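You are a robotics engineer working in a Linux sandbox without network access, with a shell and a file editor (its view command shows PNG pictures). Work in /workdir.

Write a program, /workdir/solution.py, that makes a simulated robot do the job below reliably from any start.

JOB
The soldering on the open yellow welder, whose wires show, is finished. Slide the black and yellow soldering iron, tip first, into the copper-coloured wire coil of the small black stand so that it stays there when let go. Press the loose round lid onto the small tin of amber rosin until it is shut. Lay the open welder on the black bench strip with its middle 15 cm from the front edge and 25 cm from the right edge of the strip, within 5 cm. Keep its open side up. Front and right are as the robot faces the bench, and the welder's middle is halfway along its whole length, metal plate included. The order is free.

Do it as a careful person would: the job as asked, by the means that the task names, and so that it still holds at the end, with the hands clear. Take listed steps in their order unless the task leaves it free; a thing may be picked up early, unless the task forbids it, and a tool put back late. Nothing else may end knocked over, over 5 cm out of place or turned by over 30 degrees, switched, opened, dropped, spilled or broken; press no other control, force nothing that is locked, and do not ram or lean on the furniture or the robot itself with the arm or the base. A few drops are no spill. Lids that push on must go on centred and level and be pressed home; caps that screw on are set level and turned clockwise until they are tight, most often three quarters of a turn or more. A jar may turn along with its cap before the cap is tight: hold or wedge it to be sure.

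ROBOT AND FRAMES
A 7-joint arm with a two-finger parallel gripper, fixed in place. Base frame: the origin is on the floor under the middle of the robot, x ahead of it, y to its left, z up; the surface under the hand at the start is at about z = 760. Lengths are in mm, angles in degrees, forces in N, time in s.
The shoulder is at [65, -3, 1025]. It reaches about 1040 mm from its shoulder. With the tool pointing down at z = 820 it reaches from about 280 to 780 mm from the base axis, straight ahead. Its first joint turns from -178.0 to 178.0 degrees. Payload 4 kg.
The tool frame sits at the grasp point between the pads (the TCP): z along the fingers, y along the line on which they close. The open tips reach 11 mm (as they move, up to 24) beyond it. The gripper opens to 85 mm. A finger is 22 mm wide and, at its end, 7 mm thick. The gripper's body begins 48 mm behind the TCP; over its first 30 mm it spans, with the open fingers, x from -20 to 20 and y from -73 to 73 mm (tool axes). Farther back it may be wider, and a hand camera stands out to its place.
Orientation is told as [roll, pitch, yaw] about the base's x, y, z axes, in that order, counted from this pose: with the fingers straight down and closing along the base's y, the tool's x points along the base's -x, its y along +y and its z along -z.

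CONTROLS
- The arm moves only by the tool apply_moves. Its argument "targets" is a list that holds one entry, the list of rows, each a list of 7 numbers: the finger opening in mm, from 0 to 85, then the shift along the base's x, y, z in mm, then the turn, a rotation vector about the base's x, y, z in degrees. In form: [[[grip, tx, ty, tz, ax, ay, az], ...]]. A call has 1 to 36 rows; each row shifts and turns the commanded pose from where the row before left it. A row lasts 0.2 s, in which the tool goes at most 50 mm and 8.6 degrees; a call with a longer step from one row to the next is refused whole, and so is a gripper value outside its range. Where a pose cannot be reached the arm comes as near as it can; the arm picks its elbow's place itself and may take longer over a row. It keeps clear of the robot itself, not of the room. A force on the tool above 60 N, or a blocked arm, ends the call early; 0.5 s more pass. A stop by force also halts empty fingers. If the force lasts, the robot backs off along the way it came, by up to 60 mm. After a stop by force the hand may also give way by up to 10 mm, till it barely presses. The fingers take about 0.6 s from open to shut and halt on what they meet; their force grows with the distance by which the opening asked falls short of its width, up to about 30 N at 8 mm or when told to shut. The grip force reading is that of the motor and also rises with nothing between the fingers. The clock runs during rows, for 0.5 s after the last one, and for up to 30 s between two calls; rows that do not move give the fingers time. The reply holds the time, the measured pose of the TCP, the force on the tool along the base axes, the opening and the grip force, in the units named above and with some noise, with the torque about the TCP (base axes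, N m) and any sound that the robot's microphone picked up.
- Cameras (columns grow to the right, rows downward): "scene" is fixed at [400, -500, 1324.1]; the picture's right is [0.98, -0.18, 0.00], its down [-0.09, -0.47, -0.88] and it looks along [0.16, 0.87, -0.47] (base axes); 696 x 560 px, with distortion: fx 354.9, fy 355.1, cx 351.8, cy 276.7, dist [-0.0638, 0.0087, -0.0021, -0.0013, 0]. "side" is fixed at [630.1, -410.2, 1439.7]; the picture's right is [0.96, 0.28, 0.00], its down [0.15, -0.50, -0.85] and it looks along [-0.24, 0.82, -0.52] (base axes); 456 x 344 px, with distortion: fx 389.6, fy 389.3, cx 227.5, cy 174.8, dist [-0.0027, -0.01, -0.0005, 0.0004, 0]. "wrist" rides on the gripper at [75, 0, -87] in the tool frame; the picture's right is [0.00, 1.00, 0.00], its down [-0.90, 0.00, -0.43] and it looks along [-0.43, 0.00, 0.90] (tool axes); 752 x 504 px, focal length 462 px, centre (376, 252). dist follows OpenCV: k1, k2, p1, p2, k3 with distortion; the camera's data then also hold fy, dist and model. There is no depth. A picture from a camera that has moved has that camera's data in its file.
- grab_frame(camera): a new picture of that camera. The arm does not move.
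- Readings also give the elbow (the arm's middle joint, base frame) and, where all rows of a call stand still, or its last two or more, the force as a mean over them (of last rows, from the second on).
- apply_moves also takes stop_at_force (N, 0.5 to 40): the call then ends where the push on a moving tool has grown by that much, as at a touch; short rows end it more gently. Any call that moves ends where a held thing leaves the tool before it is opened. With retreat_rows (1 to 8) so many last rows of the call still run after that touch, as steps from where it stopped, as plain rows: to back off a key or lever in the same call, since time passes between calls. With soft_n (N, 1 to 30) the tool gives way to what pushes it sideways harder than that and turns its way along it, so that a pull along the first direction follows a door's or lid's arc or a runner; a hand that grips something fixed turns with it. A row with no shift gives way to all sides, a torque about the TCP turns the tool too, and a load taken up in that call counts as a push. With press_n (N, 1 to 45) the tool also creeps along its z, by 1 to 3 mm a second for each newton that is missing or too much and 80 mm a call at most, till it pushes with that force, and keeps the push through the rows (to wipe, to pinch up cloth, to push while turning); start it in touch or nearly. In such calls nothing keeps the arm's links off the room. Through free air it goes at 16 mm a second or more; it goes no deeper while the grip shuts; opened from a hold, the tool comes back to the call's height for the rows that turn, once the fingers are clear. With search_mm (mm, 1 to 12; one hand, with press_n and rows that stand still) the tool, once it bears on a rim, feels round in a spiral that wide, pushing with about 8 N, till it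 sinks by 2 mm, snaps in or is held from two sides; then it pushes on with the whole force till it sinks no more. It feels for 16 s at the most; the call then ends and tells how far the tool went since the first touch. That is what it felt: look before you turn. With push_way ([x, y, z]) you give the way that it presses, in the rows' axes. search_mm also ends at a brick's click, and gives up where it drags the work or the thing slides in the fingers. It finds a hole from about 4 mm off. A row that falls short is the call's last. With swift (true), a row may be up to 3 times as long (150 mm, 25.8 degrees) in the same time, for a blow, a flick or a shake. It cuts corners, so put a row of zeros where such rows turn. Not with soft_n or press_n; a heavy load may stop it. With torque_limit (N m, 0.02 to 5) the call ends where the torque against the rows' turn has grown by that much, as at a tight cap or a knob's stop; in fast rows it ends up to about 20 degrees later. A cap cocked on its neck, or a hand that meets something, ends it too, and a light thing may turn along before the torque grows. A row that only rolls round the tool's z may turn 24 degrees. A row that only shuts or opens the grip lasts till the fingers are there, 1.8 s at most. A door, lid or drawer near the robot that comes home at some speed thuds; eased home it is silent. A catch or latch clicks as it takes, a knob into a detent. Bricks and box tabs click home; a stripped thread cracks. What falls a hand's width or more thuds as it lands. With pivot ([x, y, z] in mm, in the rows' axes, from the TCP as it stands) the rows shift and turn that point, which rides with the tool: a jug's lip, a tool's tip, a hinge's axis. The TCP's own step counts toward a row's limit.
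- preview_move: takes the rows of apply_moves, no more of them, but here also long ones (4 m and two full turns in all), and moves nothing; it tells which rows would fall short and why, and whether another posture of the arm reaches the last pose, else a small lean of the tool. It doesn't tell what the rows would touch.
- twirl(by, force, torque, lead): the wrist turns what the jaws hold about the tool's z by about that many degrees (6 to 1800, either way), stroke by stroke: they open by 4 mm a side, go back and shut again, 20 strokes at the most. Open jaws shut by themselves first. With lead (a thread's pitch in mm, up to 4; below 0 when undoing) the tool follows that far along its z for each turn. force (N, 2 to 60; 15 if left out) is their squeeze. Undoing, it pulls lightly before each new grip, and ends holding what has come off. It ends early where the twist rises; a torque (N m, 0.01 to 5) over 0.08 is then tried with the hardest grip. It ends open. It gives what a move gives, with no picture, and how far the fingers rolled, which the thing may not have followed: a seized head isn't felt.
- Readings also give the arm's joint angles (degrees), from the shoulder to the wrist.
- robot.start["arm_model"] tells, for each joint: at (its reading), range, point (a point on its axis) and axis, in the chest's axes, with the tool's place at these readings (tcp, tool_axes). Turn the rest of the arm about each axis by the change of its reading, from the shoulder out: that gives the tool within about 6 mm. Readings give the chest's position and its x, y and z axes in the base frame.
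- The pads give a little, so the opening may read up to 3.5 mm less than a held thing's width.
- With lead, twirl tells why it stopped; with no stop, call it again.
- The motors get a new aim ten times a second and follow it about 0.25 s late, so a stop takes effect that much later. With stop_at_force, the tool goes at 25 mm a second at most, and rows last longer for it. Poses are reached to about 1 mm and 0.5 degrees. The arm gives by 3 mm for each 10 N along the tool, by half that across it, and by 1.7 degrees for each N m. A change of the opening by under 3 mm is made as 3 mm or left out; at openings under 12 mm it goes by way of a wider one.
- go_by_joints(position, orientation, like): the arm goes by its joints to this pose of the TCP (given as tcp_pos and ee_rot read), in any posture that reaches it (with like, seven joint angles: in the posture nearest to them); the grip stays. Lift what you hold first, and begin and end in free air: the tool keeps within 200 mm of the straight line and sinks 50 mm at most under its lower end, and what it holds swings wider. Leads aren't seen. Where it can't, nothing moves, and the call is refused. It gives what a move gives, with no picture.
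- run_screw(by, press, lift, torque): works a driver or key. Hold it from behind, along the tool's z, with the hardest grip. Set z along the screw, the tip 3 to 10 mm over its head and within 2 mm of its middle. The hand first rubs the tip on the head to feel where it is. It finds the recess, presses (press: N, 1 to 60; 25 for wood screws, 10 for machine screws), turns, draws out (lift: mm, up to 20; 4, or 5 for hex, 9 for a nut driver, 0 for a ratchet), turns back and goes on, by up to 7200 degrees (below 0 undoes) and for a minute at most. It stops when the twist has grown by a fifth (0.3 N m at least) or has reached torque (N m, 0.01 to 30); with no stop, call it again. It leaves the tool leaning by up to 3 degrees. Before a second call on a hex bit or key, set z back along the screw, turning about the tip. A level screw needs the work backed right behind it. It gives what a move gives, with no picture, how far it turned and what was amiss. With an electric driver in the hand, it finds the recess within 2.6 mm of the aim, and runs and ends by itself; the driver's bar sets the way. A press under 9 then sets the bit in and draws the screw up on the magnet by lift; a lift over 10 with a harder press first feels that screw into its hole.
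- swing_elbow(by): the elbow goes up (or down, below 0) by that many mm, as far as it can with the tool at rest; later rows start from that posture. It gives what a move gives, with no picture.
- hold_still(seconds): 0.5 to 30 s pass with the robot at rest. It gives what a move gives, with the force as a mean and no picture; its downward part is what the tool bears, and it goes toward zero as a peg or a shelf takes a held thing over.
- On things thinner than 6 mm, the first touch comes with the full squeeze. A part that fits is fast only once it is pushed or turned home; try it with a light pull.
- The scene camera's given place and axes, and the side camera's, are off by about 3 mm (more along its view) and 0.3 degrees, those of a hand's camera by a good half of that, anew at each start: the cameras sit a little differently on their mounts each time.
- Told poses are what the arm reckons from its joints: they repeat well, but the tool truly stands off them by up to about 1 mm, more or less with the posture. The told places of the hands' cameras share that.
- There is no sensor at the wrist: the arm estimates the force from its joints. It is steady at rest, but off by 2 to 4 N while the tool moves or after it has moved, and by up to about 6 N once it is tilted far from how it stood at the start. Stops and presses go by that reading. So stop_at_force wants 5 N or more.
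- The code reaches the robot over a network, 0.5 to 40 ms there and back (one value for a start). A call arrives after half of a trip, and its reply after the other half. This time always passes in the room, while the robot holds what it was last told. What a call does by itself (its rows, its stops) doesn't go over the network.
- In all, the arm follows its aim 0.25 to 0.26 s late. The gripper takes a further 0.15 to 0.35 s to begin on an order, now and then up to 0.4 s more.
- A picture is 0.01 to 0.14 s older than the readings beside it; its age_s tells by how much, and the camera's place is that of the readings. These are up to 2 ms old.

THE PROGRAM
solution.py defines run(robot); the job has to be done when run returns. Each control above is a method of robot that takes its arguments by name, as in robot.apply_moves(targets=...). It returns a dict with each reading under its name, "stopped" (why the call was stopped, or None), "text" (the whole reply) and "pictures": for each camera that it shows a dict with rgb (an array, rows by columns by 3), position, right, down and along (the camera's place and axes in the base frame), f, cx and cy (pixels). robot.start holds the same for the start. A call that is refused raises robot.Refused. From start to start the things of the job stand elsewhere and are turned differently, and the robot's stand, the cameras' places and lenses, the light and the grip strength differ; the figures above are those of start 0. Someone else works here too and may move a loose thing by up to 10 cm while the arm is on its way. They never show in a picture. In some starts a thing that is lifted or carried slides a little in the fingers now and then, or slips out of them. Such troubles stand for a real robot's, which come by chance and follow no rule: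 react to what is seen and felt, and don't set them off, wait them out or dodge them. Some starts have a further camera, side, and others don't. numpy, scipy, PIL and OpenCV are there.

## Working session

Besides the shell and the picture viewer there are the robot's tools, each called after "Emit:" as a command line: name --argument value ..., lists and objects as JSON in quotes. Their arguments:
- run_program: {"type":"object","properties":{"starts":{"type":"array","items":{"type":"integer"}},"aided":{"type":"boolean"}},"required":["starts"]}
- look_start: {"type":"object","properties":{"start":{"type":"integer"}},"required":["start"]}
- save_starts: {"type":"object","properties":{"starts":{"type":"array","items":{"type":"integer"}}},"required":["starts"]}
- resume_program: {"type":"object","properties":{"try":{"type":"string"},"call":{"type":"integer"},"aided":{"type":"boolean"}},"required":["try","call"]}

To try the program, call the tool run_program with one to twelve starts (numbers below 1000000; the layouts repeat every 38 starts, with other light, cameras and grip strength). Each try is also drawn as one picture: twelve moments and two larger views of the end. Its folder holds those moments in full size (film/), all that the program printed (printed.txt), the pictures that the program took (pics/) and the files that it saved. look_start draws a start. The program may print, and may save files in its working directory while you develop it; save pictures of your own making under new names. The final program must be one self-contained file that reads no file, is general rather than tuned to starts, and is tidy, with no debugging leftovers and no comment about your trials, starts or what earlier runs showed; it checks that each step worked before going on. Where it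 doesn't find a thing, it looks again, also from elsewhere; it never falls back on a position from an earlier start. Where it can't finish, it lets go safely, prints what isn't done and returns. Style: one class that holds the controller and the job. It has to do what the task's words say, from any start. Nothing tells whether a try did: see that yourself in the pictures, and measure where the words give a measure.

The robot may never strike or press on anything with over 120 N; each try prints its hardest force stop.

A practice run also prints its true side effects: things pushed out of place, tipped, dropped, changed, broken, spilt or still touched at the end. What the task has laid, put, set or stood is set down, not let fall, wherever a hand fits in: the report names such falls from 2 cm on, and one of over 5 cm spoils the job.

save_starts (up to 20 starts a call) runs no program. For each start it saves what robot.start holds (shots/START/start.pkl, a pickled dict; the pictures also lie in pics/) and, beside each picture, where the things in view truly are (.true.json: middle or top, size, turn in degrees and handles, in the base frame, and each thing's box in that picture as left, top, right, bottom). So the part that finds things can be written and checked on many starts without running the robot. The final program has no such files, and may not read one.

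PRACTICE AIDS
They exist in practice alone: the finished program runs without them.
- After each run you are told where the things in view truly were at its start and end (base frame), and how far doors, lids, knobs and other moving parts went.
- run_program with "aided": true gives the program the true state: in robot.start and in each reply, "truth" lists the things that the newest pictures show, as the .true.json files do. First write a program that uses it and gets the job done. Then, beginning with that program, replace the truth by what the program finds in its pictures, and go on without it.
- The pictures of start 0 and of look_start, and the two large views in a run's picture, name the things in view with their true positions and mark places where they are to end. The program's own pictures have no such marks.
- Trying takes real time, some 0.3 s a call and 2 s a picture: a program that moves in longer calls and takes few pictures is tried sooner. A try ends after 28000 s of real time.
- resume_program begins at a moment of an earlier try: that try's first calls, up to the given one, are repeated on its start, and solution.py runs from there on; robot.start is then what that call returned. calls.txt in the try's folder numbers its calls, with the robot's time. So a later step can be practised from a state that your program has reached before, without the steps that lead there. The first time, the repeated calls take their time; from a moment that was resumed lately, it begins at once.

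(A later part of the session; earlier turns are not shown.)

```bash
cd /workdir/dev; wc -l main.py; sed -n 1,420p main.py
```

```text
1024 main.py
"""Shut the rosin tin, stow the soldering iron and lay the open welder on the bench strip.

Everything is found with the wrist camera: colour patterns give rough places, and outlines
fitted to the picture's edges give exact ones. The pose of a thing is the array
[x, y, z, azimuth, elevation] of its origin and its long axis, in mm and degrees.
"""
import itertools

import cv2
import numpy as np
from scipy.ndimage import gaussian_filter1d, map_coordinates
from scipy.optimize import least_squares
from scipy.spatial.distance import cdist
from scipy.spatial.transform import Rotation

X, Y, UP = np.eye(3)
BENCH = 760.0


# ---------------------------------------------------------------- geometry

def unit(vector):
    return vector / np.linalg.norm(vector)


def heading(azimuth):
    return np.array([np.cos(np.radians(azimuth)), np.sin(np.radians(azimuth)), 0.0])


def azimuth_of(vector):
    return np.degrees(np.arctan2(vector[1], vector[0]))


def wrap(angle):
    return (angle + 180) % 360 - 180


def apart(a, b):
    """Level distance between two points or poses."""
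    return np.hypot(a[0] - b[0], a[1] - b[1])


def ramp(value, low, high):
    return np.clip((value - low) / (high - low), 0, 1)


def axes_of(pose):
    """Axes of one pose, or of an array of poses."""
    return Rotation.from_euler("ZY", pose[..., 3:] * [1, -1], degrees=True).as_matrix()


def placed(pose, points):
    """Points of a thing's own frame in the base frame."""
    return pose[:3] + np.asarray(points) @ axes_of(pose).T


def hand_axes(azimuth, tilt):
    """Tool axes with the camera towards azimuth and the fingers swung that way by tilt."""
    return axes_of(np.array([0, 0, 0, azimuth, tilt])) * [1, -1, -1]


def lattice(*values):
    return np.array(list(itertools.product(*values)), float)


def arc(centre, first, second, radius, start=0, end=354, count=60):
    angles = np.radians(np.linspace(start, end, count))[:, None]
    return centre + radius * (np.cos(angles) * first + np.sin(angles) * second)


def facing(pose, eye):
    """A thing's long axis, the direction across it towards the eye, and the third one."""
    along = axes_of(pose)[:, 0]
    side = unit(np.cross(along, eye - pose[:3]))
    return along, np.cross(side, along), side


# ---------------------------------------------------------------- the robot

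SHOULDER = np.array([60.0, 0.0, 1025.0])
WRIST_TO_TCP = 309.5
WRIST_REACH = 726.0
FINGER_SHADE = np.array([[160, 300], [222, 300], [232, 378], [170, 504], [0, 504], [0, 440]])
PAD_EDGES = [np.linspace([x, side * y0, z0], [x, side * y1, z1], 12)
             for side in (-1, 1)
             for x, y0, z0, y1, z1 in ((11, 44.13, -24, 44.13, 4), (11, 49.24, -24, 49.24, 4),
                                       (11, 45, 7.86, 48.5, 7.86), (11, 45, -26.16, 48.5, -26.16),
                                       (-11, 42.64, -22, 42.64, 2))]


def hand_points(opening):
    """Points on the fingers, the knuckles and the camera, in the tool frame."""
    y = opening / 2 + 4
    return np.vstack([lattice((-10, 0, 10), (-y, y), (14, 0, -14, -28)),
                      lattice((-18, 0, 18), np.linspace(-y - 26, y + 26, 9), (-48, -70)),
                      lattice((50, 70, 90), (-40, -20, 0, 20, 40), (-78,))])


# ---------------------------------------------------------------- the things
# Origins: the middle of the lid's top and of the tin's rim; the iron's axis where the yellow
# meets the collar (x to the tip); the middle of the coil's mouth (x into the coil); the
# middle of the welder's outline (x from the metal plate to the handle).

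LID_RADIUS, TIN_RADIUS, SHUT_HEIGHT = 32.1, 30.1, 23.0
LID_GRIP, SIGHT_BEHIND, SIGHT_ABOVE = 9.5, 48.0, 38.0
IRON_TIP, IRON_COLLAR, IRON_GRIP = 103.5, 15.5, -37.0
COIL_SLOPE = -35.0
WELDER_AXIS = 28.5
GOAL_FROM_FRONT, GOAL_FROM_RIGHT = 150.0, 250.0

# Height of the origin and elevation of the long axis when the thing rests on the bench.
RESTING = {"lid": (8.0, 0.0), "tin": (20.0, 0.0), "iron": (13.0, 1.6),
           "stand": (76.0, COIL_SLOPE), "welder": (26.0, 0.0)}


def disc(radius, z=0.0):
    """Points just inside and just outside of a level circle."""
    return [np.vstack([arc(z * UP, X, Y, radius + way * gap, 0, 337.5, 16) for gap in (2, 6)])
            for way in (-1, 1)]


def band(x0, x1, half0, half1, y=0.0, z=0.0, bulge=0.0, ends=(0, 1)):
    """Points just inside and just outside of a tapering band along x, flat or bulging."""
    sets = []
    for way in (-1, 1):
        points = []
        for gap in (2 * way, 4.5 * way):
            for k in np.linspace(0.15, 0.85, 2 + int((x1 - x0) / 25)):
                half = half0 + k * (half1 - half0) + gap
                points += [(x0 + k * (x1 - x0), y + side * half, z) for side in (-1, 1)]
            for end in ends:
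                x, half = ((x0 - gap, half0), (x1 + gap, half1))[end]
                points += [(x, y + k * half, z + 0.9 * bulge * half) for k in (-0.4, 0.4)]
        sets.append(np.array(points))
    return sets


# A pattern lists (colour, points that have it, points that do not).
PATTERNS = {
    "lid": [("pale", disc(28)[0], disc(LID_RADIUS + 1, -4)[1]),
            ("edge", arc(0, X, Y, LID_RADIUS + 1, 0, 345, 24), disc(LID_RADIUS + 8, -8)[1])],
    "tin": [("amber", disc(28, -3)[0], disc(TIN_RADIUS)[1]),
            ("edge", arc(0, X, Y, TIN_RADIUS - 1, 0, 345, 24), disc(20, -3)[0])],
    "iron": [("yellow", *band(-25.6, 0, 9.7, 13, bulge=1)),
             ("yellow", *band(-82, -62, 10, 10.5, bulge=1)),
             ("bronze", *band(20, IRON_TIP, 5.8, 4.8, ends=(1,)))],
    "stand": [("copper", arc(X, UP, Y, 12.5, 0, 337.5, 16),
               np.vstack([arc(-X, UP, Y, radius, 80, 280, 9) for radius in (18, 22)])),
              ("copper", *band(12, 72, 12.3, 8.3, bulge=1, ends=(1,)))],
    "welder": [("yellow", *band(5, 52, 59.5, 59.5, y=-1.5, z=1)),
               ("yellow", *band(56, 157, 16, 16, y=WELDER_AXIS, z=6, ends=(1,))),
               ("dark", lattice((-4,), range(4, 56, 7), (23,)),
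                lattice((-34, 26), range(4, 56, 7), (6,))),
               ("light", lattice((-115, -80, -65), (18, 28, 38), (-5,)),
                lattice((-133, -131, -98, -96), (27, 29), (-6,)))],
}


def circle_outline(*radii):
    return lambda pose, eye: [placed(pose, arc(0, X, Y, radius)) for radius in radii]


def iron_outline(pose, eye):
    """The borders of the yellow bands, the flanks of handle and shaft, and the tip."""
    along, front, side = facing(pose, eye)
    curves = [arc(pose[:3] + x * along, front, side, radius, -65, 65, 20)
              for x, radius in ((0, 12.8), (-25.6, 10.35), (-61.95, 10.5))]
    for x0, x1, radius, count in ((-68, -64, 10.5, 4), (-24, -17, 10.35, 6), (-4, -1.5, 12.8, 4),
                                  (28, 66, 5.3, 16), (85, 92, 4.5, 4)):
        graze = np.degrees(np.arccos(radius / ((eye - pose[:3]) @ front)))
        for point in arc(pose[:3], front, side, radius, -graze, graze, 2):
            curves.append(np.linspace(point + x0 * along, point + x1 * along, count))
    nose = pose[:3] + (IRON_TIP - 2.7) * along
    return curves + [arc(nose, unit(np.cross(side, nose - eye)), side, 2.7, -50, 50, 9)]


def mouth_outline(pose, eye):
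    """The edges of the ring at the mouth of the coil."""
    along, front, side = facing(pose, eye)
    return [arc(pose[:3], front, side, 15.4, 60, 300, 40), arc(pose[:3], front, side, 9.1, count=40),
            arc(pose[:3] + 4.8 * along, front, side, 15.4, -80, 80, 20)]


# The outline of a thing, and the picture channels in which it shows.
OUTLINES = {"lid": (circle_outline(LID_RADIUS), ("grey",)),
            "tin": (circle_outline(TIN_RADIUS, TIN_RADIUS - 1.2), ("grey",)),
            "iron": (iron_outline, ("warmth",)),
            "stand": (mouth_outline, ("grey", "warmth"))}


class BenchJob:
    """The controller and the job. A step that does not work raises RuntimeError."""

    def __init__(self, robot):
        self.robot = robot
        self.opening = 85.0
        self.camera_shift = np.zeros(3)     # correction of the wrist camera's place, tool frame
        self.strip = None                   # (azimuth to the back, front edge, back edge)
        self.right_edge = None
        self.seen = {}                      # name: pose in which it was last seen or left
        self.held = None                    # name of the thing in the fingers
        self.held_width = 0.0
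        self.grasp = None                   # the tool's place and axes in the held thing's frame
        self.snapped = False
        self.lid_state = "loose"            # after a press: "home" or "jammed"
        self.hook_depths = itertools.cycle([2.2, 3.0, 1.5])
        self.note(robot.start)

    # ------------------------------------------------------------ pictures

    def view_of(self, picture):
        """A picture as colour maps, balanced on its dark parts, with its camera's data."""
        rgb = picture["rgb"].astype(np.float32)
        grey = rgb.mean(2)
        low, high = np.percentile(grey, (5, 25))
        rgb /= rgb[(grey >= low) & (grey <= high)].mean(0)
        red, green, blue = cv2.split(cv2.GaussianBlur(rgb, (0, 0), 1.0))
        level = (red + green + blue) / 3
        redness = (red - green) / (red + green + 0.2)
        light, yellow = ramp(level, 2.0, 2.8), ramp(green - blue, 0.6, 1.2)
        amber = ramp(red - blue, 0.8, 1.6) * ramp(redness, 0.04, 0.10)
        copper = (1 - yellow) * ramp(redness, 0.05, 0.11)
        relief = cv2.morphologyEx(np.log(level + 0.3), cv2.MORPH_GRADIENT, np.ones((5, 5), np.uint8))
        glare = ramp(picture["rgb"].min(2).astype(np.float32), 130, 200)
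        clear = np.ones(grey.shape, np.float32)
        cv2.fillPoly(clear, [FINGER_SHADE.astype(np.int32)], 0)
        return dict(
            eye=picture["position"] + self.axes @ self.camera_shift, tcp=self.tcp, tool=self.axes,
            axes=np.column_stack([picture["right"], picture["down"], picture["along"]]),
            focal=picture["f"], centre=np.array([picture["cx"], picture["cy"]]) - 0.5,
            clear=clear * clear[:, ::-1], glare=glare, edge=ramp(relief, 0.2, 0.45),
            grey=rgb.mean(2), warmth=rgb[..., 0] - rgb[..., 2],
            light=light, dark=1 - ramp(level, 1.6, 2.6), yellow=yellow, amber=amber,
            pale=light * (1 - amber) * (1 - ramp(green - blue, 1.4, 2.0)),
            bronze=(1 - yellow) * ramp(redness, 0.02, 0.06),
            copper=cv2.morphologyEx(copper, cv2.MORPH_CLOSE, np.ones((7, 7), np.uint8)))

    def look(self):
        return self.view_of(self.robot.grab_frame(camera="wrist")["pictures"]["wrist"])

    @staticmethod
    def pixels(view, points):
        local = (points - view["eye"]) @ view["axes"]
        return view["centre"] + view["focal"] * local[..., :2] / np.maximum(local[..., 2:], 1.0)

    @staticmethod
    def sample(image, pixels, outside=0.0):
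        return map_coordinates(image, [pixels[..., 1], pixels[..., 0]], order=1, cval=outside)

    def colour_at(self, views, colour, points):
        """The mean of a colour map over the views that show each point; NaN where none does."""
        total = weight = 0.0
        for view in views:
            pixels = self.pixels(view, points)
            trust = self.sample(view["clear"], pixels)
            if colour in ("amber", "pale"):     # glare makes the rosin look like the lid
                trust *= 1 - 0.9 * self.sample(view["glare"], pixels)
            total, weight = total + trust * self.sample(view[colour], pixels), weight + trust
        return total / np.where(weight > 0.05, weight, np.nan)

    def search(self, views, name, centre, radius):
        """The best pose of a thing resting on the bench near centre, or None."""
        cell, border = 3.0, 56
        height, elevation = RESTING[name]
        size = 2 * int(radius / cell) + 1
        offsets = cell * (np.arange(size + 2 * border) - size // 2 - border)
        ground = np.stack(np.meshgrid(centre[0] + offsets, centre[1] + offsets, BENCH + height,
                                      indexing="ij"), -1)[:, :, 0]
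        layers = {}

        def mean_map(colour, points):
            total = np.zeros((size, size), np.float32)
            for i, j, k in np.round(points / [cell, cell, 6]).astype(int) + [border, border, 0]:
                if (colour, k) not in layers:
                    layers[colour, k] = np.nan_to_num(self.colour_at(views, colour, ground + 6 * k * UP))
                total += layers[colour, k][i:i + size, j:j + size]
            return total / len(points)

        best, best_score = None, 0.0
        for azimuth in (0,) if name in ("lid", "tin") else range(0, 360, 5):
            turn = axes_of(np.array([0, 0, 0, azimuth, elevation])).T
            score = np.prod([np.maximum(mean_map(colour, inside @ turn)
                                        - mean_map(colour, outside @ turn), 0.01)
                             for colour, inside, outside in PATTERNS[name]], axis=0)
            i, j = np.unravel_index(score.argmax(), score.shape)
            if score[i, j] > best_score:
                best_score = score[i, j]
                best = np.r_[ground[i + border, j + border], azimuth, elevation]
        pose, score = self.match(views, name, best, (4, 4, 0, 5, 0))
        self.last_score = score
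        return pose if score > (0.56 if name == "tin" else 0.42) else None

    def match(self, views, name, pose, spans):
        """The pose near the given one that suits the pattern best, and its score from 0 to 1.

        The spans bound the change forwards, sideways, upwards, in azimuth and in elevation.
        """
        level = axes_of(pose * [1, 1, 1, 1, 0])
        for scale in (1, 0.4, 0.15):
            steps = lattice(*[np.linspace(-span, span, 7) * scale if span else (0,) for span in spans])
            poses = pose + np.hstack([steps[:, :3] @ level.T, steps[:, 3:]])
            turns = axes_of(poses).transpose(0, 2, 1)
            contrasts = []
            for colour, *sets in PATTERNS[name]:
                values = [self.colour_at(views, colour, poses[:, None, :3] + points @ turns)
                          for points in sets]
                inside, outside = [np.nansum(v, 1) / np.maximum(np.isfinite(v).sum(1), v.shape[1] / 3)
                                   for v in values]
                if np.isfinite(values[0][len(poses) // 2]).mean() > 0.3:
                    contrasts.append(np.maximum(inside - outside, 0.01))
            if len(contrasts) < 2:
                return pose, 0.0
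            scores = np.prod(contrasts, axis=0) ** (1 / len(contrasts))
            pose = poses[scores >= 0.995 * scores.max()].mean(0)
        return pose, scores.max()

    def traced(self, view, curves):
        """The points of the curves in the picture, with their tangents and normals."""
        lines = [self.pixels(view, curve) for curve in curves]
        tangents = np.vstack([np.gradient(line, axis=0) for line in lines])
        tangents /= np.linalg.norm(tangents, axis=1, keepdims=True) + 1e-9
        return np.vstack(lines), tangents, tangents[:, ::-1] * [-1, 1]

    def edge_scores(self, view, curves, shifts):
        """For each shift of the curves, how strong the edges are on which they then lie."""
        normals = self.traced(view, curves)[2]
        down, right = np.gradient(cv2.GaussianBlur(view["grey"], (0, 0), 1.2))
        pixels = self.pixels(view, np.vstack(curves) + shifts[:, None])
        slope = self.sample(right, pixels) * normals[:, 0] + self.sample(down, pixels) * normals[:, 1]
        return np.minimum(np.abs(slope), 0.18).mean(1)

    def edges_near(self, view, channels, curves, reach):
        """For each point of the curves: the edge within reach pixels, its normal and weight."""
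        points, tangents, normals = self.traced(view, curves)
        offsets = np.arange(-reach - 1, reach + 1.1, 0.5)
        probes = points[:, None] + offsets[:, None] * normals[:, None]
        energy = 0.0
        for channel in channels:
            profile = np.mean([self.sample(view[channel], probes + k * tangents[:, None], np.nan)
                               for k in (-1.5, 0, 1.5)], axis=0)
            energy = energy + gaussian_filter1d(profile, 1.5, order=1, mode="nearest") ** 2
        slope = np.nan_to_num(np.sqrt(energy))
        peak = (slope * np.exp(-0.5 * (offsets / reach) ** 2))[:, 2:-2].argmax(1) + 2
        before, at, after = (slope[np.arange(len(points)), peak + k] for k in (-1, 0, 1))
        fine = np.clip((before - after) / np.minimum(before - 2 * at + after, -1e-9), -2, 2) / 4
        return points + (offsets[peak] + fine)[:, None] * normals, normals, np.minimum(at / 0.045, 1)

    def misses(self, view, curves, edges):
        found, normals, weights = edges
        return ((self.pixels(view, np.vstack(curves)) - found) * normals).sum(1) * weights

    def fit(self, views, name, guess, doubt, reaches=(10, 6, 3, 2, 2)):
        """Fit a thing's outline; doubt tells how far each number of the guess may be off.

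        Returns the pose and the share of the visible outline that lies on an edge.
        """
        outline, channels = OUTLINES[name]

        def errors(pose, edges):
            return np.concatenate([self.misses(view, outline(pose, view["eye"]), found)
                                   for view, found in zip(views, edges)])

        def cost(pose, edges, scale):
            error = errors(pose, edges) / scale
            return np.r_[np.sign(error) * np.sqrt(np.log1p(error ** 2)), (pose - guess) / doubt]

        pose = guess
        for reach in reaches:
            edges = [self.edges_near(view, channels, outline(pose, view["eye"]), reach) for view in views]
            pose = least_squares(cost, pose, args=(edges, reach / 4), max_nfev=30).x
        weights = np.concatenate([found[2] for found in edges])
        hits = (weights > 0.8) & (np.abs(errors(pose, edges)) < 1.0)
        return pose, hits.sum() / max((weights > 0).sum(), len(weights) / 2)

    def fit_circle(self, view, name, guess):
        """Fit the lid's top or the tin's rim, level at the guessed height and near the guess."""
        shifts = lattice(*[np.arange(-14, 14, 0.35)] * 2, (0,))
        shift = shifts[self.edge_scores(view, OUTLINES[name][0](guess, view["eye"]), shifts).argmax()]
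        return self.fit([view], name, guess + np.r_[shift, 0, 0], (3, 3, 0.1, 0.01, 0.01), (2, 2))

    def calibrate(self, views):
        """Correct the wrist camera's place by where the open finger pads show."""
        pads = [[view["tcp"] + edge @ view["tool"].T for edge in PAD_EDGES] for view in views]
        shifts = lattice(*[np.arange(-span, span, 0.6) for span in (5.5, 5.5, 7)])
        scores = sum(self.edge_scores(view, curves, -shifts @ view["tool"].T)
                     for view, curves in zip(views, pads))
        shift = shifts[scores.argmax()]

        def shifted(by):
            return [dict(view, eye=view["eye"] + view["tool"] @ by) for view in views]

        def errors(by, edges):
            return np.concatenate([self.misses(*each) for each in zip(shifted(by), pads, edges)])

        for _ in range(2):
            edges = [self.edges_near(view, ("grey",), curves, 2) for view, curves in zip(shifted(shift), pads)]
            shift = least_squares(errors, shift, args=(edges,), loss="soft_l1", f_scale=0.3).x
        self.camera_shift = shift

    # ------------------------------------------------------------ motion

    @staticmethod
    def require(condition, trouble):
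        if not condition:
            raise RuntimeError(trouble)

    def note(self, reply):
        """Take over the readings of a reply."""
        self.tcp = np.array(reply["tcp_pos"], float)
        self.axes = Rotation.from_euler("xyz", reply["ee_rot"], degrees=True).as_matrix() * [-1, 1, -1]
        self.aim = self.tcp, self.axes
        self.width = reply["gripper_width"]
        self.snapped |= "snap" in str(reply.get("heard"))
        return reply

    def run_rows(self, rows, **options):
        rows = [[float(value) for value in (self.opening, *row)] for row in rows]
        return self.note(self.robot.apply_moves(targets=[rows], **options))

    @staticmethod
```

```bash
cd /workdir/dev; sed -n 420,760p main.py
```

```text
    @staticmethod
    def change(start, end):
        """The shift and the turn from one tool pose to another."""
        return np.r_[end[0] - start[0], Rotation.from_matrix(end[1] @ start[1].T).as_rotvec(degrees=True)]

    def move(self, tcp, axes, step=40.0, touch=None, via=()):
        """Go in straight lines. With touch (N), stop at a touch; tells whether there was one."""
        poses, rows = [self.aim, *via, (tcp, axes), (tcp, axes)], []
        for change in map(self.change, poses, poses[1:]):
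            count = 1 + int(max(np.linalg.norm(change[:3]) / step, np.linalg.norm(change[3:]) / 7.5))
            rows += [change / count] * count
        options = {"stop_at_force": touch} if touch else {}
        for first in range(0, len(rows), 36):
            reply = self.run_rows(rows[first:first + 36], **options)
            self.check_hold(reply)
            if "robot's body" in str(reply["stopped"]) and step > 6:
                # Slower rows give the elbow time to swing aside.
                return self.move(tcp, axes, step / 3, touch)
            if reply["stopped"]:
                self.require(touch, "the arm met something")
                return True
        miss = self.change((tcp, axes), self.aim)
        if any(key.startswith("out of reach") for key in reply):
            self.aim = tcp, axes
            self.require(np.linalg.norm(miss) < 4, "a pose was out of reach")
        elif np.linalg.norm(miss) < 2.5:
            # Most of a small miss is the arm's scatter rather than an offset of the commanded pose.
            self.aim = tcp + miss[:3] / 3, Rotation.from_rotvec(miss[3:] / 3, degrees=True).as_matrix() @ axes
        return False

    def feel(self, tcp, axes, step):
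        """Move until a touch. The force reading jumps as the arm sets off, so it has to repeat."""
        return self.move(tcp, axes, step, touch=7) and self.move(tcp, axes, min(step, 2), touch=11)

    def settle(self, tcp, axes, tolerance):
        """Trim the pose until the TCP is over the given one to within the tolerance."""
        for _ in range(8):
            self.move(tcp, axes, 15)
            if apart(tcp, self.tcp) < tolerance and abs(tcp[2] - self.tcp[2]) < 1:
                break

    def rise(self, height):
        if self.tcp[2] < BENCH + height - 5:
            self.move(np.r_[self.tcp[:2], BENCH + height], self.axes, 25)

    def press_down(self, force, rows):
        self.run_rows(np.zeros((rows, 6)), press_n=force, push_way=[0, 0, -1])

    def set_opening(self, opening):
        self.opening = opening
        self.run_rows(np.zeros((1, 6)))

    def reachable(self, *poses):
        rows = [[float(value) for value in (self.opening, *self.change(start, end))]
                for start, end in zip((self.aim, *poses), poses)]
        return not self.robot.preview_move(targets=[rows]).get("would fall short")

    @staticmethod
    def wrist_offset(tcp, axes):
        return tcp - WRIST_TO_TCP * axes[:, 2] - SHOULDER

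    def look_from(self, eye, azimuth, tilt):
        """Take a picture from about there, with the elbow up and away from the post on the left."""
        axes = hand_axes(azimuth, tilt)
        tcp = eye - axes @ [75, 0, -87]
        wrist = self.wrist_offset(tcp, axes)
        outward, radius = azimuth_of(wrist), np.hypot(*wrist[:2])
        farthest = np.sqrt((WRIST_REACH - 25) ** 2 - wrist[2] ** 2)
        tcp = tcp + heading(outward) * (np.clip(radius, 240, farthest) - radius)
        if self.opening < 85:
            self.set_opening(85)
        if self.tcp[2] < BENCH + 150:
            inward = -heading(azimuth_of(self.tcp - SHOULDER))
            stretched = np.linalg.norm(self.wrist_offset(self.tcp, self.axes)) > 650
            self.move(np.r_[self.tcp[:2], BENCH + 170] + 40 * stretched * inward, self.axes)
        angles = Rotation.from_matrix(axes * [-1, 1, -1]).as_euler("xyz", degrees=True)
        lean = max(outward - 65, 0)
        posture = np.r_[outward - 1.5 * lean, 15 + 0.4 * lean, -1.5 * lean, 100, 0, 50, wrap(azimuth - outward)]
        try:
            reply = self.note(self.robot.go_by_joints(position=tcp.tolist(), orientation=angles.tolist(),
                                                      like=posture.tolist()))
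            self.require(not reply["stopped"], "the arm met something")
            self.run_rows(np.zeros((1, 6)))
        except self.robot.Refused:
            self.move(tcp, axes, 25)
        return self.look()

    # ------------------------------------------------------------ finding things

    def on_bench(self, right, back, height=0.0):
        """The point so far to the right of the robot and behind the strip's front edge."""
        azimuth, front, _ = self.strip
        return right * heading(azimuth - 90) + (front + back) * heading(azimuth) + (BENCH + height) * UP

    def find_strip(self, views):
        """The strip as two long parallel edges with the dark between them, or None."""
        cell = 3.0
        span = np.arange(-1000, 1000, cell)
        ground = np.stack(np.meshgrid(span, span, BENCH, indexing="ij"), -1)[:, :, 0]
        grey = np.log(np.clip(self.colour_at(views, "grey", ground), 0.9, 3))
        slopes = np.nan_to_num(np.stack(np.gradient(grey), -1))
        strong = np.linalg.norm(slopes, axis=-1) > 0.1
        points, slopes = ground[strong][:, :2], slopes[strong]
        best, best_score = None, 10.0
        for azimuth in np.arange(-135, 135, 0.25):
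            normal = heading(azimuth)[:2]
            steps = np.histogram(points @ normal, 330, (0, 330 * cell), weights=slopes @ normal)[0]
            steps = np.convolve(steps, [1, 1.1, 1], "same")
            front = steps[:220].argmin()
            back = front + 50 + steps[front + 50:front + 135].argmax()
            score = np.sqrt(max(-steps[front], 0) * max(steps[back], 0))
            if score > best_score:
                best, best_score = (azimuth, cell * (front + 0.5), cell * (back + 0.5)), score
        self.last_score = best_score
        return best

    def find_right_edge(self):
        """Look along the strip at a slant, so that it hides the dark frame below its end."""
        azimuth, front, back = self.strip
        for start in (60, 160, 280, -100):
            view = self.look_from(self.on_bench(start, (back - front) / 2, 340), azimuth - 70, 55)
            rights = np.arange(start + 120, start + 620, 2.0)
            ground = np.array([self.on_bench(rights[:, None], behind)
                               for behind in np.linspace(15, back - front - 15, 40)])
            grey = np.log(np.clip(self.colour_at([view], "grey", ground), 0.5, 3))
            steps = np.nan_to_num(grey[:, 4:] - grey[:, :-4])
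            across = np.percentile(steps, 45, axis=0)
            self.last_score = across.max()
            if across.max() > 0.2:
                first = np.argmax(across > max(0.2, 0.4 * across.max()))
                return rights[first + 2 + across[first:first + 6].argmax()]
        raise RuntimeError("the right edge of the strip was not found")

    def survey(self, behind, aim, stagger=0.0):
        """Look along the bench and note where the things of the job lie.

        The camera is so far behind the front edge, and looks at the line that is aim behind it.
        """
        azimuth, views = self.strip[0], []
        tilt = 25 + np.degrees(np.arctan2(aim - behind, 440))
        for right in (240, 25, -190, -405):
            eye = self.on_bench(right + stagger, behind, 440)
            views.append(self.look_from(eye, azimuth + wrap(azimuth_of(eye) - azimuth) / 3, tilt))
        for name in PATTERNS:
            pose = self.search(views, name, self.on_bench(-90, 180), 680)
            if pose is not None:
                self.seen[name] = pose
        return views

    def find_bench(self):
        """Find the strip and the things and calibrate the camera, unless that has been done."""
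        if self.camera_shift.any():
            return
        start, views = azimuth_of(self.tcp - SHOULDER), []
        for turn, radius in ((0, 500), (-30, 540), (30, 540), (-70, 500), (70, 500)):
            eye = np.r_[SHOULDER[:2], BENCH + 440] + radius * heading(start + turn)
            views.append(self.look_from(eye, start + turn, 24))
            self.strip = self.find_strip(views)
            if self.strip is not None:
                break
        self.require(self.strip is not None, "the black strip was not found")
        views = self.survey(130, 175)
        self.strip = self.find_strip(views) or self.strip
        self.calibrate(views)
        if "tin" not in self.seen:      # in glare it may have passed for the lid
            self.survey(240, 110)

    def look_at(self, point, lean=6.0, height=310.0):
        """A picture of a place; lean moves the camera from above it towards the front."""
        azimuth = self.strip[0] + wrap(azimuth_of(point) - self.strip[0]) / 3
        eye = np.r_[point[:2], BENCH + height] - height * np.tan(np.radians(lean)) * heading(azimuth)
        return self.look_from(eye, azimuth, lean + 18)

    def locate(self, name):
        """Look closely at a thing where it was last seen, else search the bench for it."""
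        sweeps = [(240, 110, 0), (50, 150, 70), (160, 300, 70)]
        for sweep in (None, *(sweeps[::-1] if name == "welder" else sweeps)):
            if sweep:
                self.survey(*sweep)
            for lean in (6, 14, -6):
                if name not in self.seen:
                    break
                view = self.look_at(self.seen[name], lean)
                pose = self.search([view], name, self.seen[name], 170)
                if pose is not None:
                    centred = apart(pose, self.seen[name]) < 35
                    self.seen[name] = pose
                    if centred:
                        return pose, view
            self.seen.pop(name, None)
        raise RuntimeError(f"the {name} was not found")

    # ------------------------------------------------------------ handling things

    @staticmethod
    def points_of(name, pose):
        return placed(pose, np.vstack([inside for _, inside, _ in PATTERNS[name]]))

    def clearance(self, points, *ignored):
        """The distance from these points to the nearest other thing of the job."""
        return min([cdist(points, self.points_of(name, pose)).min()
                    for name, pose in self.seen.items() if name not in ignored], default=np.inf)

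    def room(self, tcp, axes, *ignored):
        """The clearance of the hand in this tool pose."""
        return self.clearance(tcp + hand_points(self.opening) @ axes.T, *ignored)

    def choose(self, poses, *ignored):
        """The first of these tool poses that is clear of other things and can be come down to."""
        for tcp, axes in sorted(poses, key=lambda pose: -min(self.room(*pose, *ignored), 18)):
            if (self.room(tcp, axes, *ignored) > 6 and np.linalg.norm(self.wrist_offset(tcp, axes)) < WRIST_REACH
                    and self.reachable((tcp + 60 * UP, axes), (tcp, axes))):
                return tcp, axes
        raise RuntimeError(f"the hand cannot get at the {ignored[0]}")

    def hover(self, tcp, axes, above):
        """Bring the empty hand over a tool pose, keeping above the things on the bench."""
        self.move(np.r_[tcp[:2], max(BENCH + 125, tcp[2] + above)], axes)
        self.move(tcp + above * UP, axes, 25)

    def take(self, name, pose, tcp, axes, widths, opening=0.0):
        """Come down round a thing and grip it; its width tells whether that worked."""
        self.feel(tcp, axes, 5)
        self.require(self.tcp[2] < tcp[2] + 3, f"a finger came down on something at the {name}")
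        self.set_opening(opening)
        self.require(widths[0] < self.width < widths[1], f"the fingers missed the {name}")
        self.held, self.held_width, self.seen[name] = name, self.width, pose
        self.hold_as(pose)

    def hold_as(self, pose):
        """Note that the held thing now has this pose."""
        inverse = axes_of(pose).T
        self.grasp = inverse @ (self.tcp - pose[:3]), inverse @ self.axes

    def held_pose(self):
        axes = self.axes @ self.grasp[1].T
        return np.r_[self.tcp - axes @ self.grasp[0], azimuth_of(axes[:, 0]),
                     np.degrees(np.arcsin(axes[2, 0]))]

    def tool_for(self, pose, lift=0.0):
        """The tool pose that gives the held thing this pose, or one so much higher."""
        return placed(pose, self.grasp[0]) + lift * UP, axes_of(pose) @ self.grasp[1]

    def carry(self, pose, lift=0.0, step=20.0):
        self.move(*self.tool_for(pose, lift), step)

    def check_hold(self, reply):
        empty = self.width < max(self.held_width - 8, self.opening + 1)
        if self.held and (empty or "left the tool" in str(reply["stopped"])):
            name, self.held = self.held, None
            self.seen[name] = np.r_[self.held_pose()[:2], self.seen[name][2:]]
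            raise RuntimeError(f"the {name} slipped out of the fingers")

    def release(self):
        self.held = None
        self.set_opening(min(85, self.width + 28))
        self.move(self.tcp + 55 * UP, self.axes, 15)

    def free_place(self, name, wanted):
        """The resting pose on the strip nearest to the wanted one that is clear of other things."""
        azimuth, front, back = self.strip
        height, elevation = RESTING[name]
        for shift in sorted(lattice(*[range(-240, 241, 20)] * 2), key=np.linalg.norm):
            pose = np.r_[wanted[:2] + shift, BENCH + height, wanted[3], elevation]
            points = self.points_of(name, pose)
            depths = points @ heading(azimuth)
            if (front + 25 < depths.min() and depths.max() < back - 10 and 400 < apart(pose, SHOULDER) < 690
                    and self.clearance(points, name) > 45):
                return pose
        return np.r_[wanted[:2], BENCH + height, wanted[3], elevation]

    def lay_down(self, pose):
        """Carry the held thing over a resting pose, lower it until it touches, and let go."""
        self.carry(pose, max(self.held_pose()[2] - pose[2], 15), step=30)
        self.feel(*self.tool_for(pose, -1.5), 5)
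        self.seen[self.held] = pose
        self.release()

    def let_go(self):
        """After a step that failed: set down what is held and take the hand away."""
        try:
            if self.held:
                self.lay_down(self.free_place(self.held, self.seen[self.held]))
        except (RuntimeError, self.robot.Refused):
            if self.held:
                self.feel(np.r_[self.tcp[:2], BENCH + 15], self.axes, 5)
                self.release()
        self.rise(100)

    # ------------------------------------------------------------ the tin

    def poses_over(self, centre, depth, tilts):
        """Tool poses that put the finger ends, depth beyond the TCP, round or on a point."""
        outward, poses = azimuth_of(centre - SHOULDER), []
        for tilt, turn in itertools.product(tilts, (0, -30, 30, -60, 60, -90, 90)):
            axes = hand_axes(outward + turn, tilt)
            poses.append((centre - axes @ [-min(tilt / 2, 8), 0, depth] + tilt / 15 * UP, axes))
        return poses

    def measure_lid(self):
        """The lid's pose with its height and slope, from a wide and a near picture."""
        rough, wide = self.locate("lid")
        near = self.look_at(rough, -20, 240)
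        guess, score = self.match([wide, near], "lid", np.r_[rough[:3] + 9 * UP, 0, 0], (6, 6, 15, 0, 0))
        fits = [self.fit([wide, near], "lid", np.r_[guess[:3], azimuth, 0], (5, 5, 5, 0.01, 3))
                for azimuth in (0, 45, 90, 135)]
        lid, share = max(fits, key=lambda fit: fit[1])
        del self.seen["lid"]
        self.require(score > 0.4 and share > 0.4, "the lid could not be measured")
        lid[4] = max(abs(pose[4]) for pose, _ in fits)
        self.seen["lid"] = lid
        return lid

    def take_lid(self, lid, tilts):
        """Grip the lid. It is sighted as the tin will be, so that the camera's errors cancel."""
        flat = lid[2] < BENCH + 12
        top = np.r_[lid[:2], BENCH + 8 if flat else lid[2] - 1]
        tcp, axes = self.choose(self.poses_over(top - 8 * UP, LID_GRIP + 8, tilts), "lid")
        lid = np.r_[top, azimuth_of(axes[:, 0]), 0]
        behind = tcp - SIGHT_BEHIND * heading(lid[3])
        self.hover(behind if self.room(behind + SIGHT_ABOVE * UP, axes, "lid") > 10 else tcp, axes, SIGHT_ABOVE)
        if flat:
            found, share = self.fit_circle(self.look(), "lid", lid)
            self.require(share > 0.45, "the lid has been moved")
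            lid[:2], tcp = found[:2], tcp + np.r_[found[:2] - top[:2], 0]
        self.move(tcp + 30 * UP, axes)
        self.take("lid", lid, tcp, axes, (61, 70))
        self.hold_as(lid + np.r_[((self.tcp - lid[:3]) @ axes[:, 1]) * axes[:, 1], 0, 0])

    def sight_tin(self, tin, azimuth):
        """With the lid in hand, get the tin into view just ahead of it and measure its rim."""
        def view_from(behind, height):
            pose = np.r_[tin[:2] - behind * heading(azimuth)[:2], BENCH + height, azimuth, 0]
            start = self.held_pose()
            if self.clearance(np.linspace(start[:3], pose[:3], 40), "lid", "tin", "iron") < 65:
                self.carry(start, BENCH + 115 - start[2])
                self.carry(pose, max(115 - height, 0))
            if self.clearance(pose[None, :3], "lid", "tin", "iron") > 60:
                self.carry(pose)
            return self.look()
```

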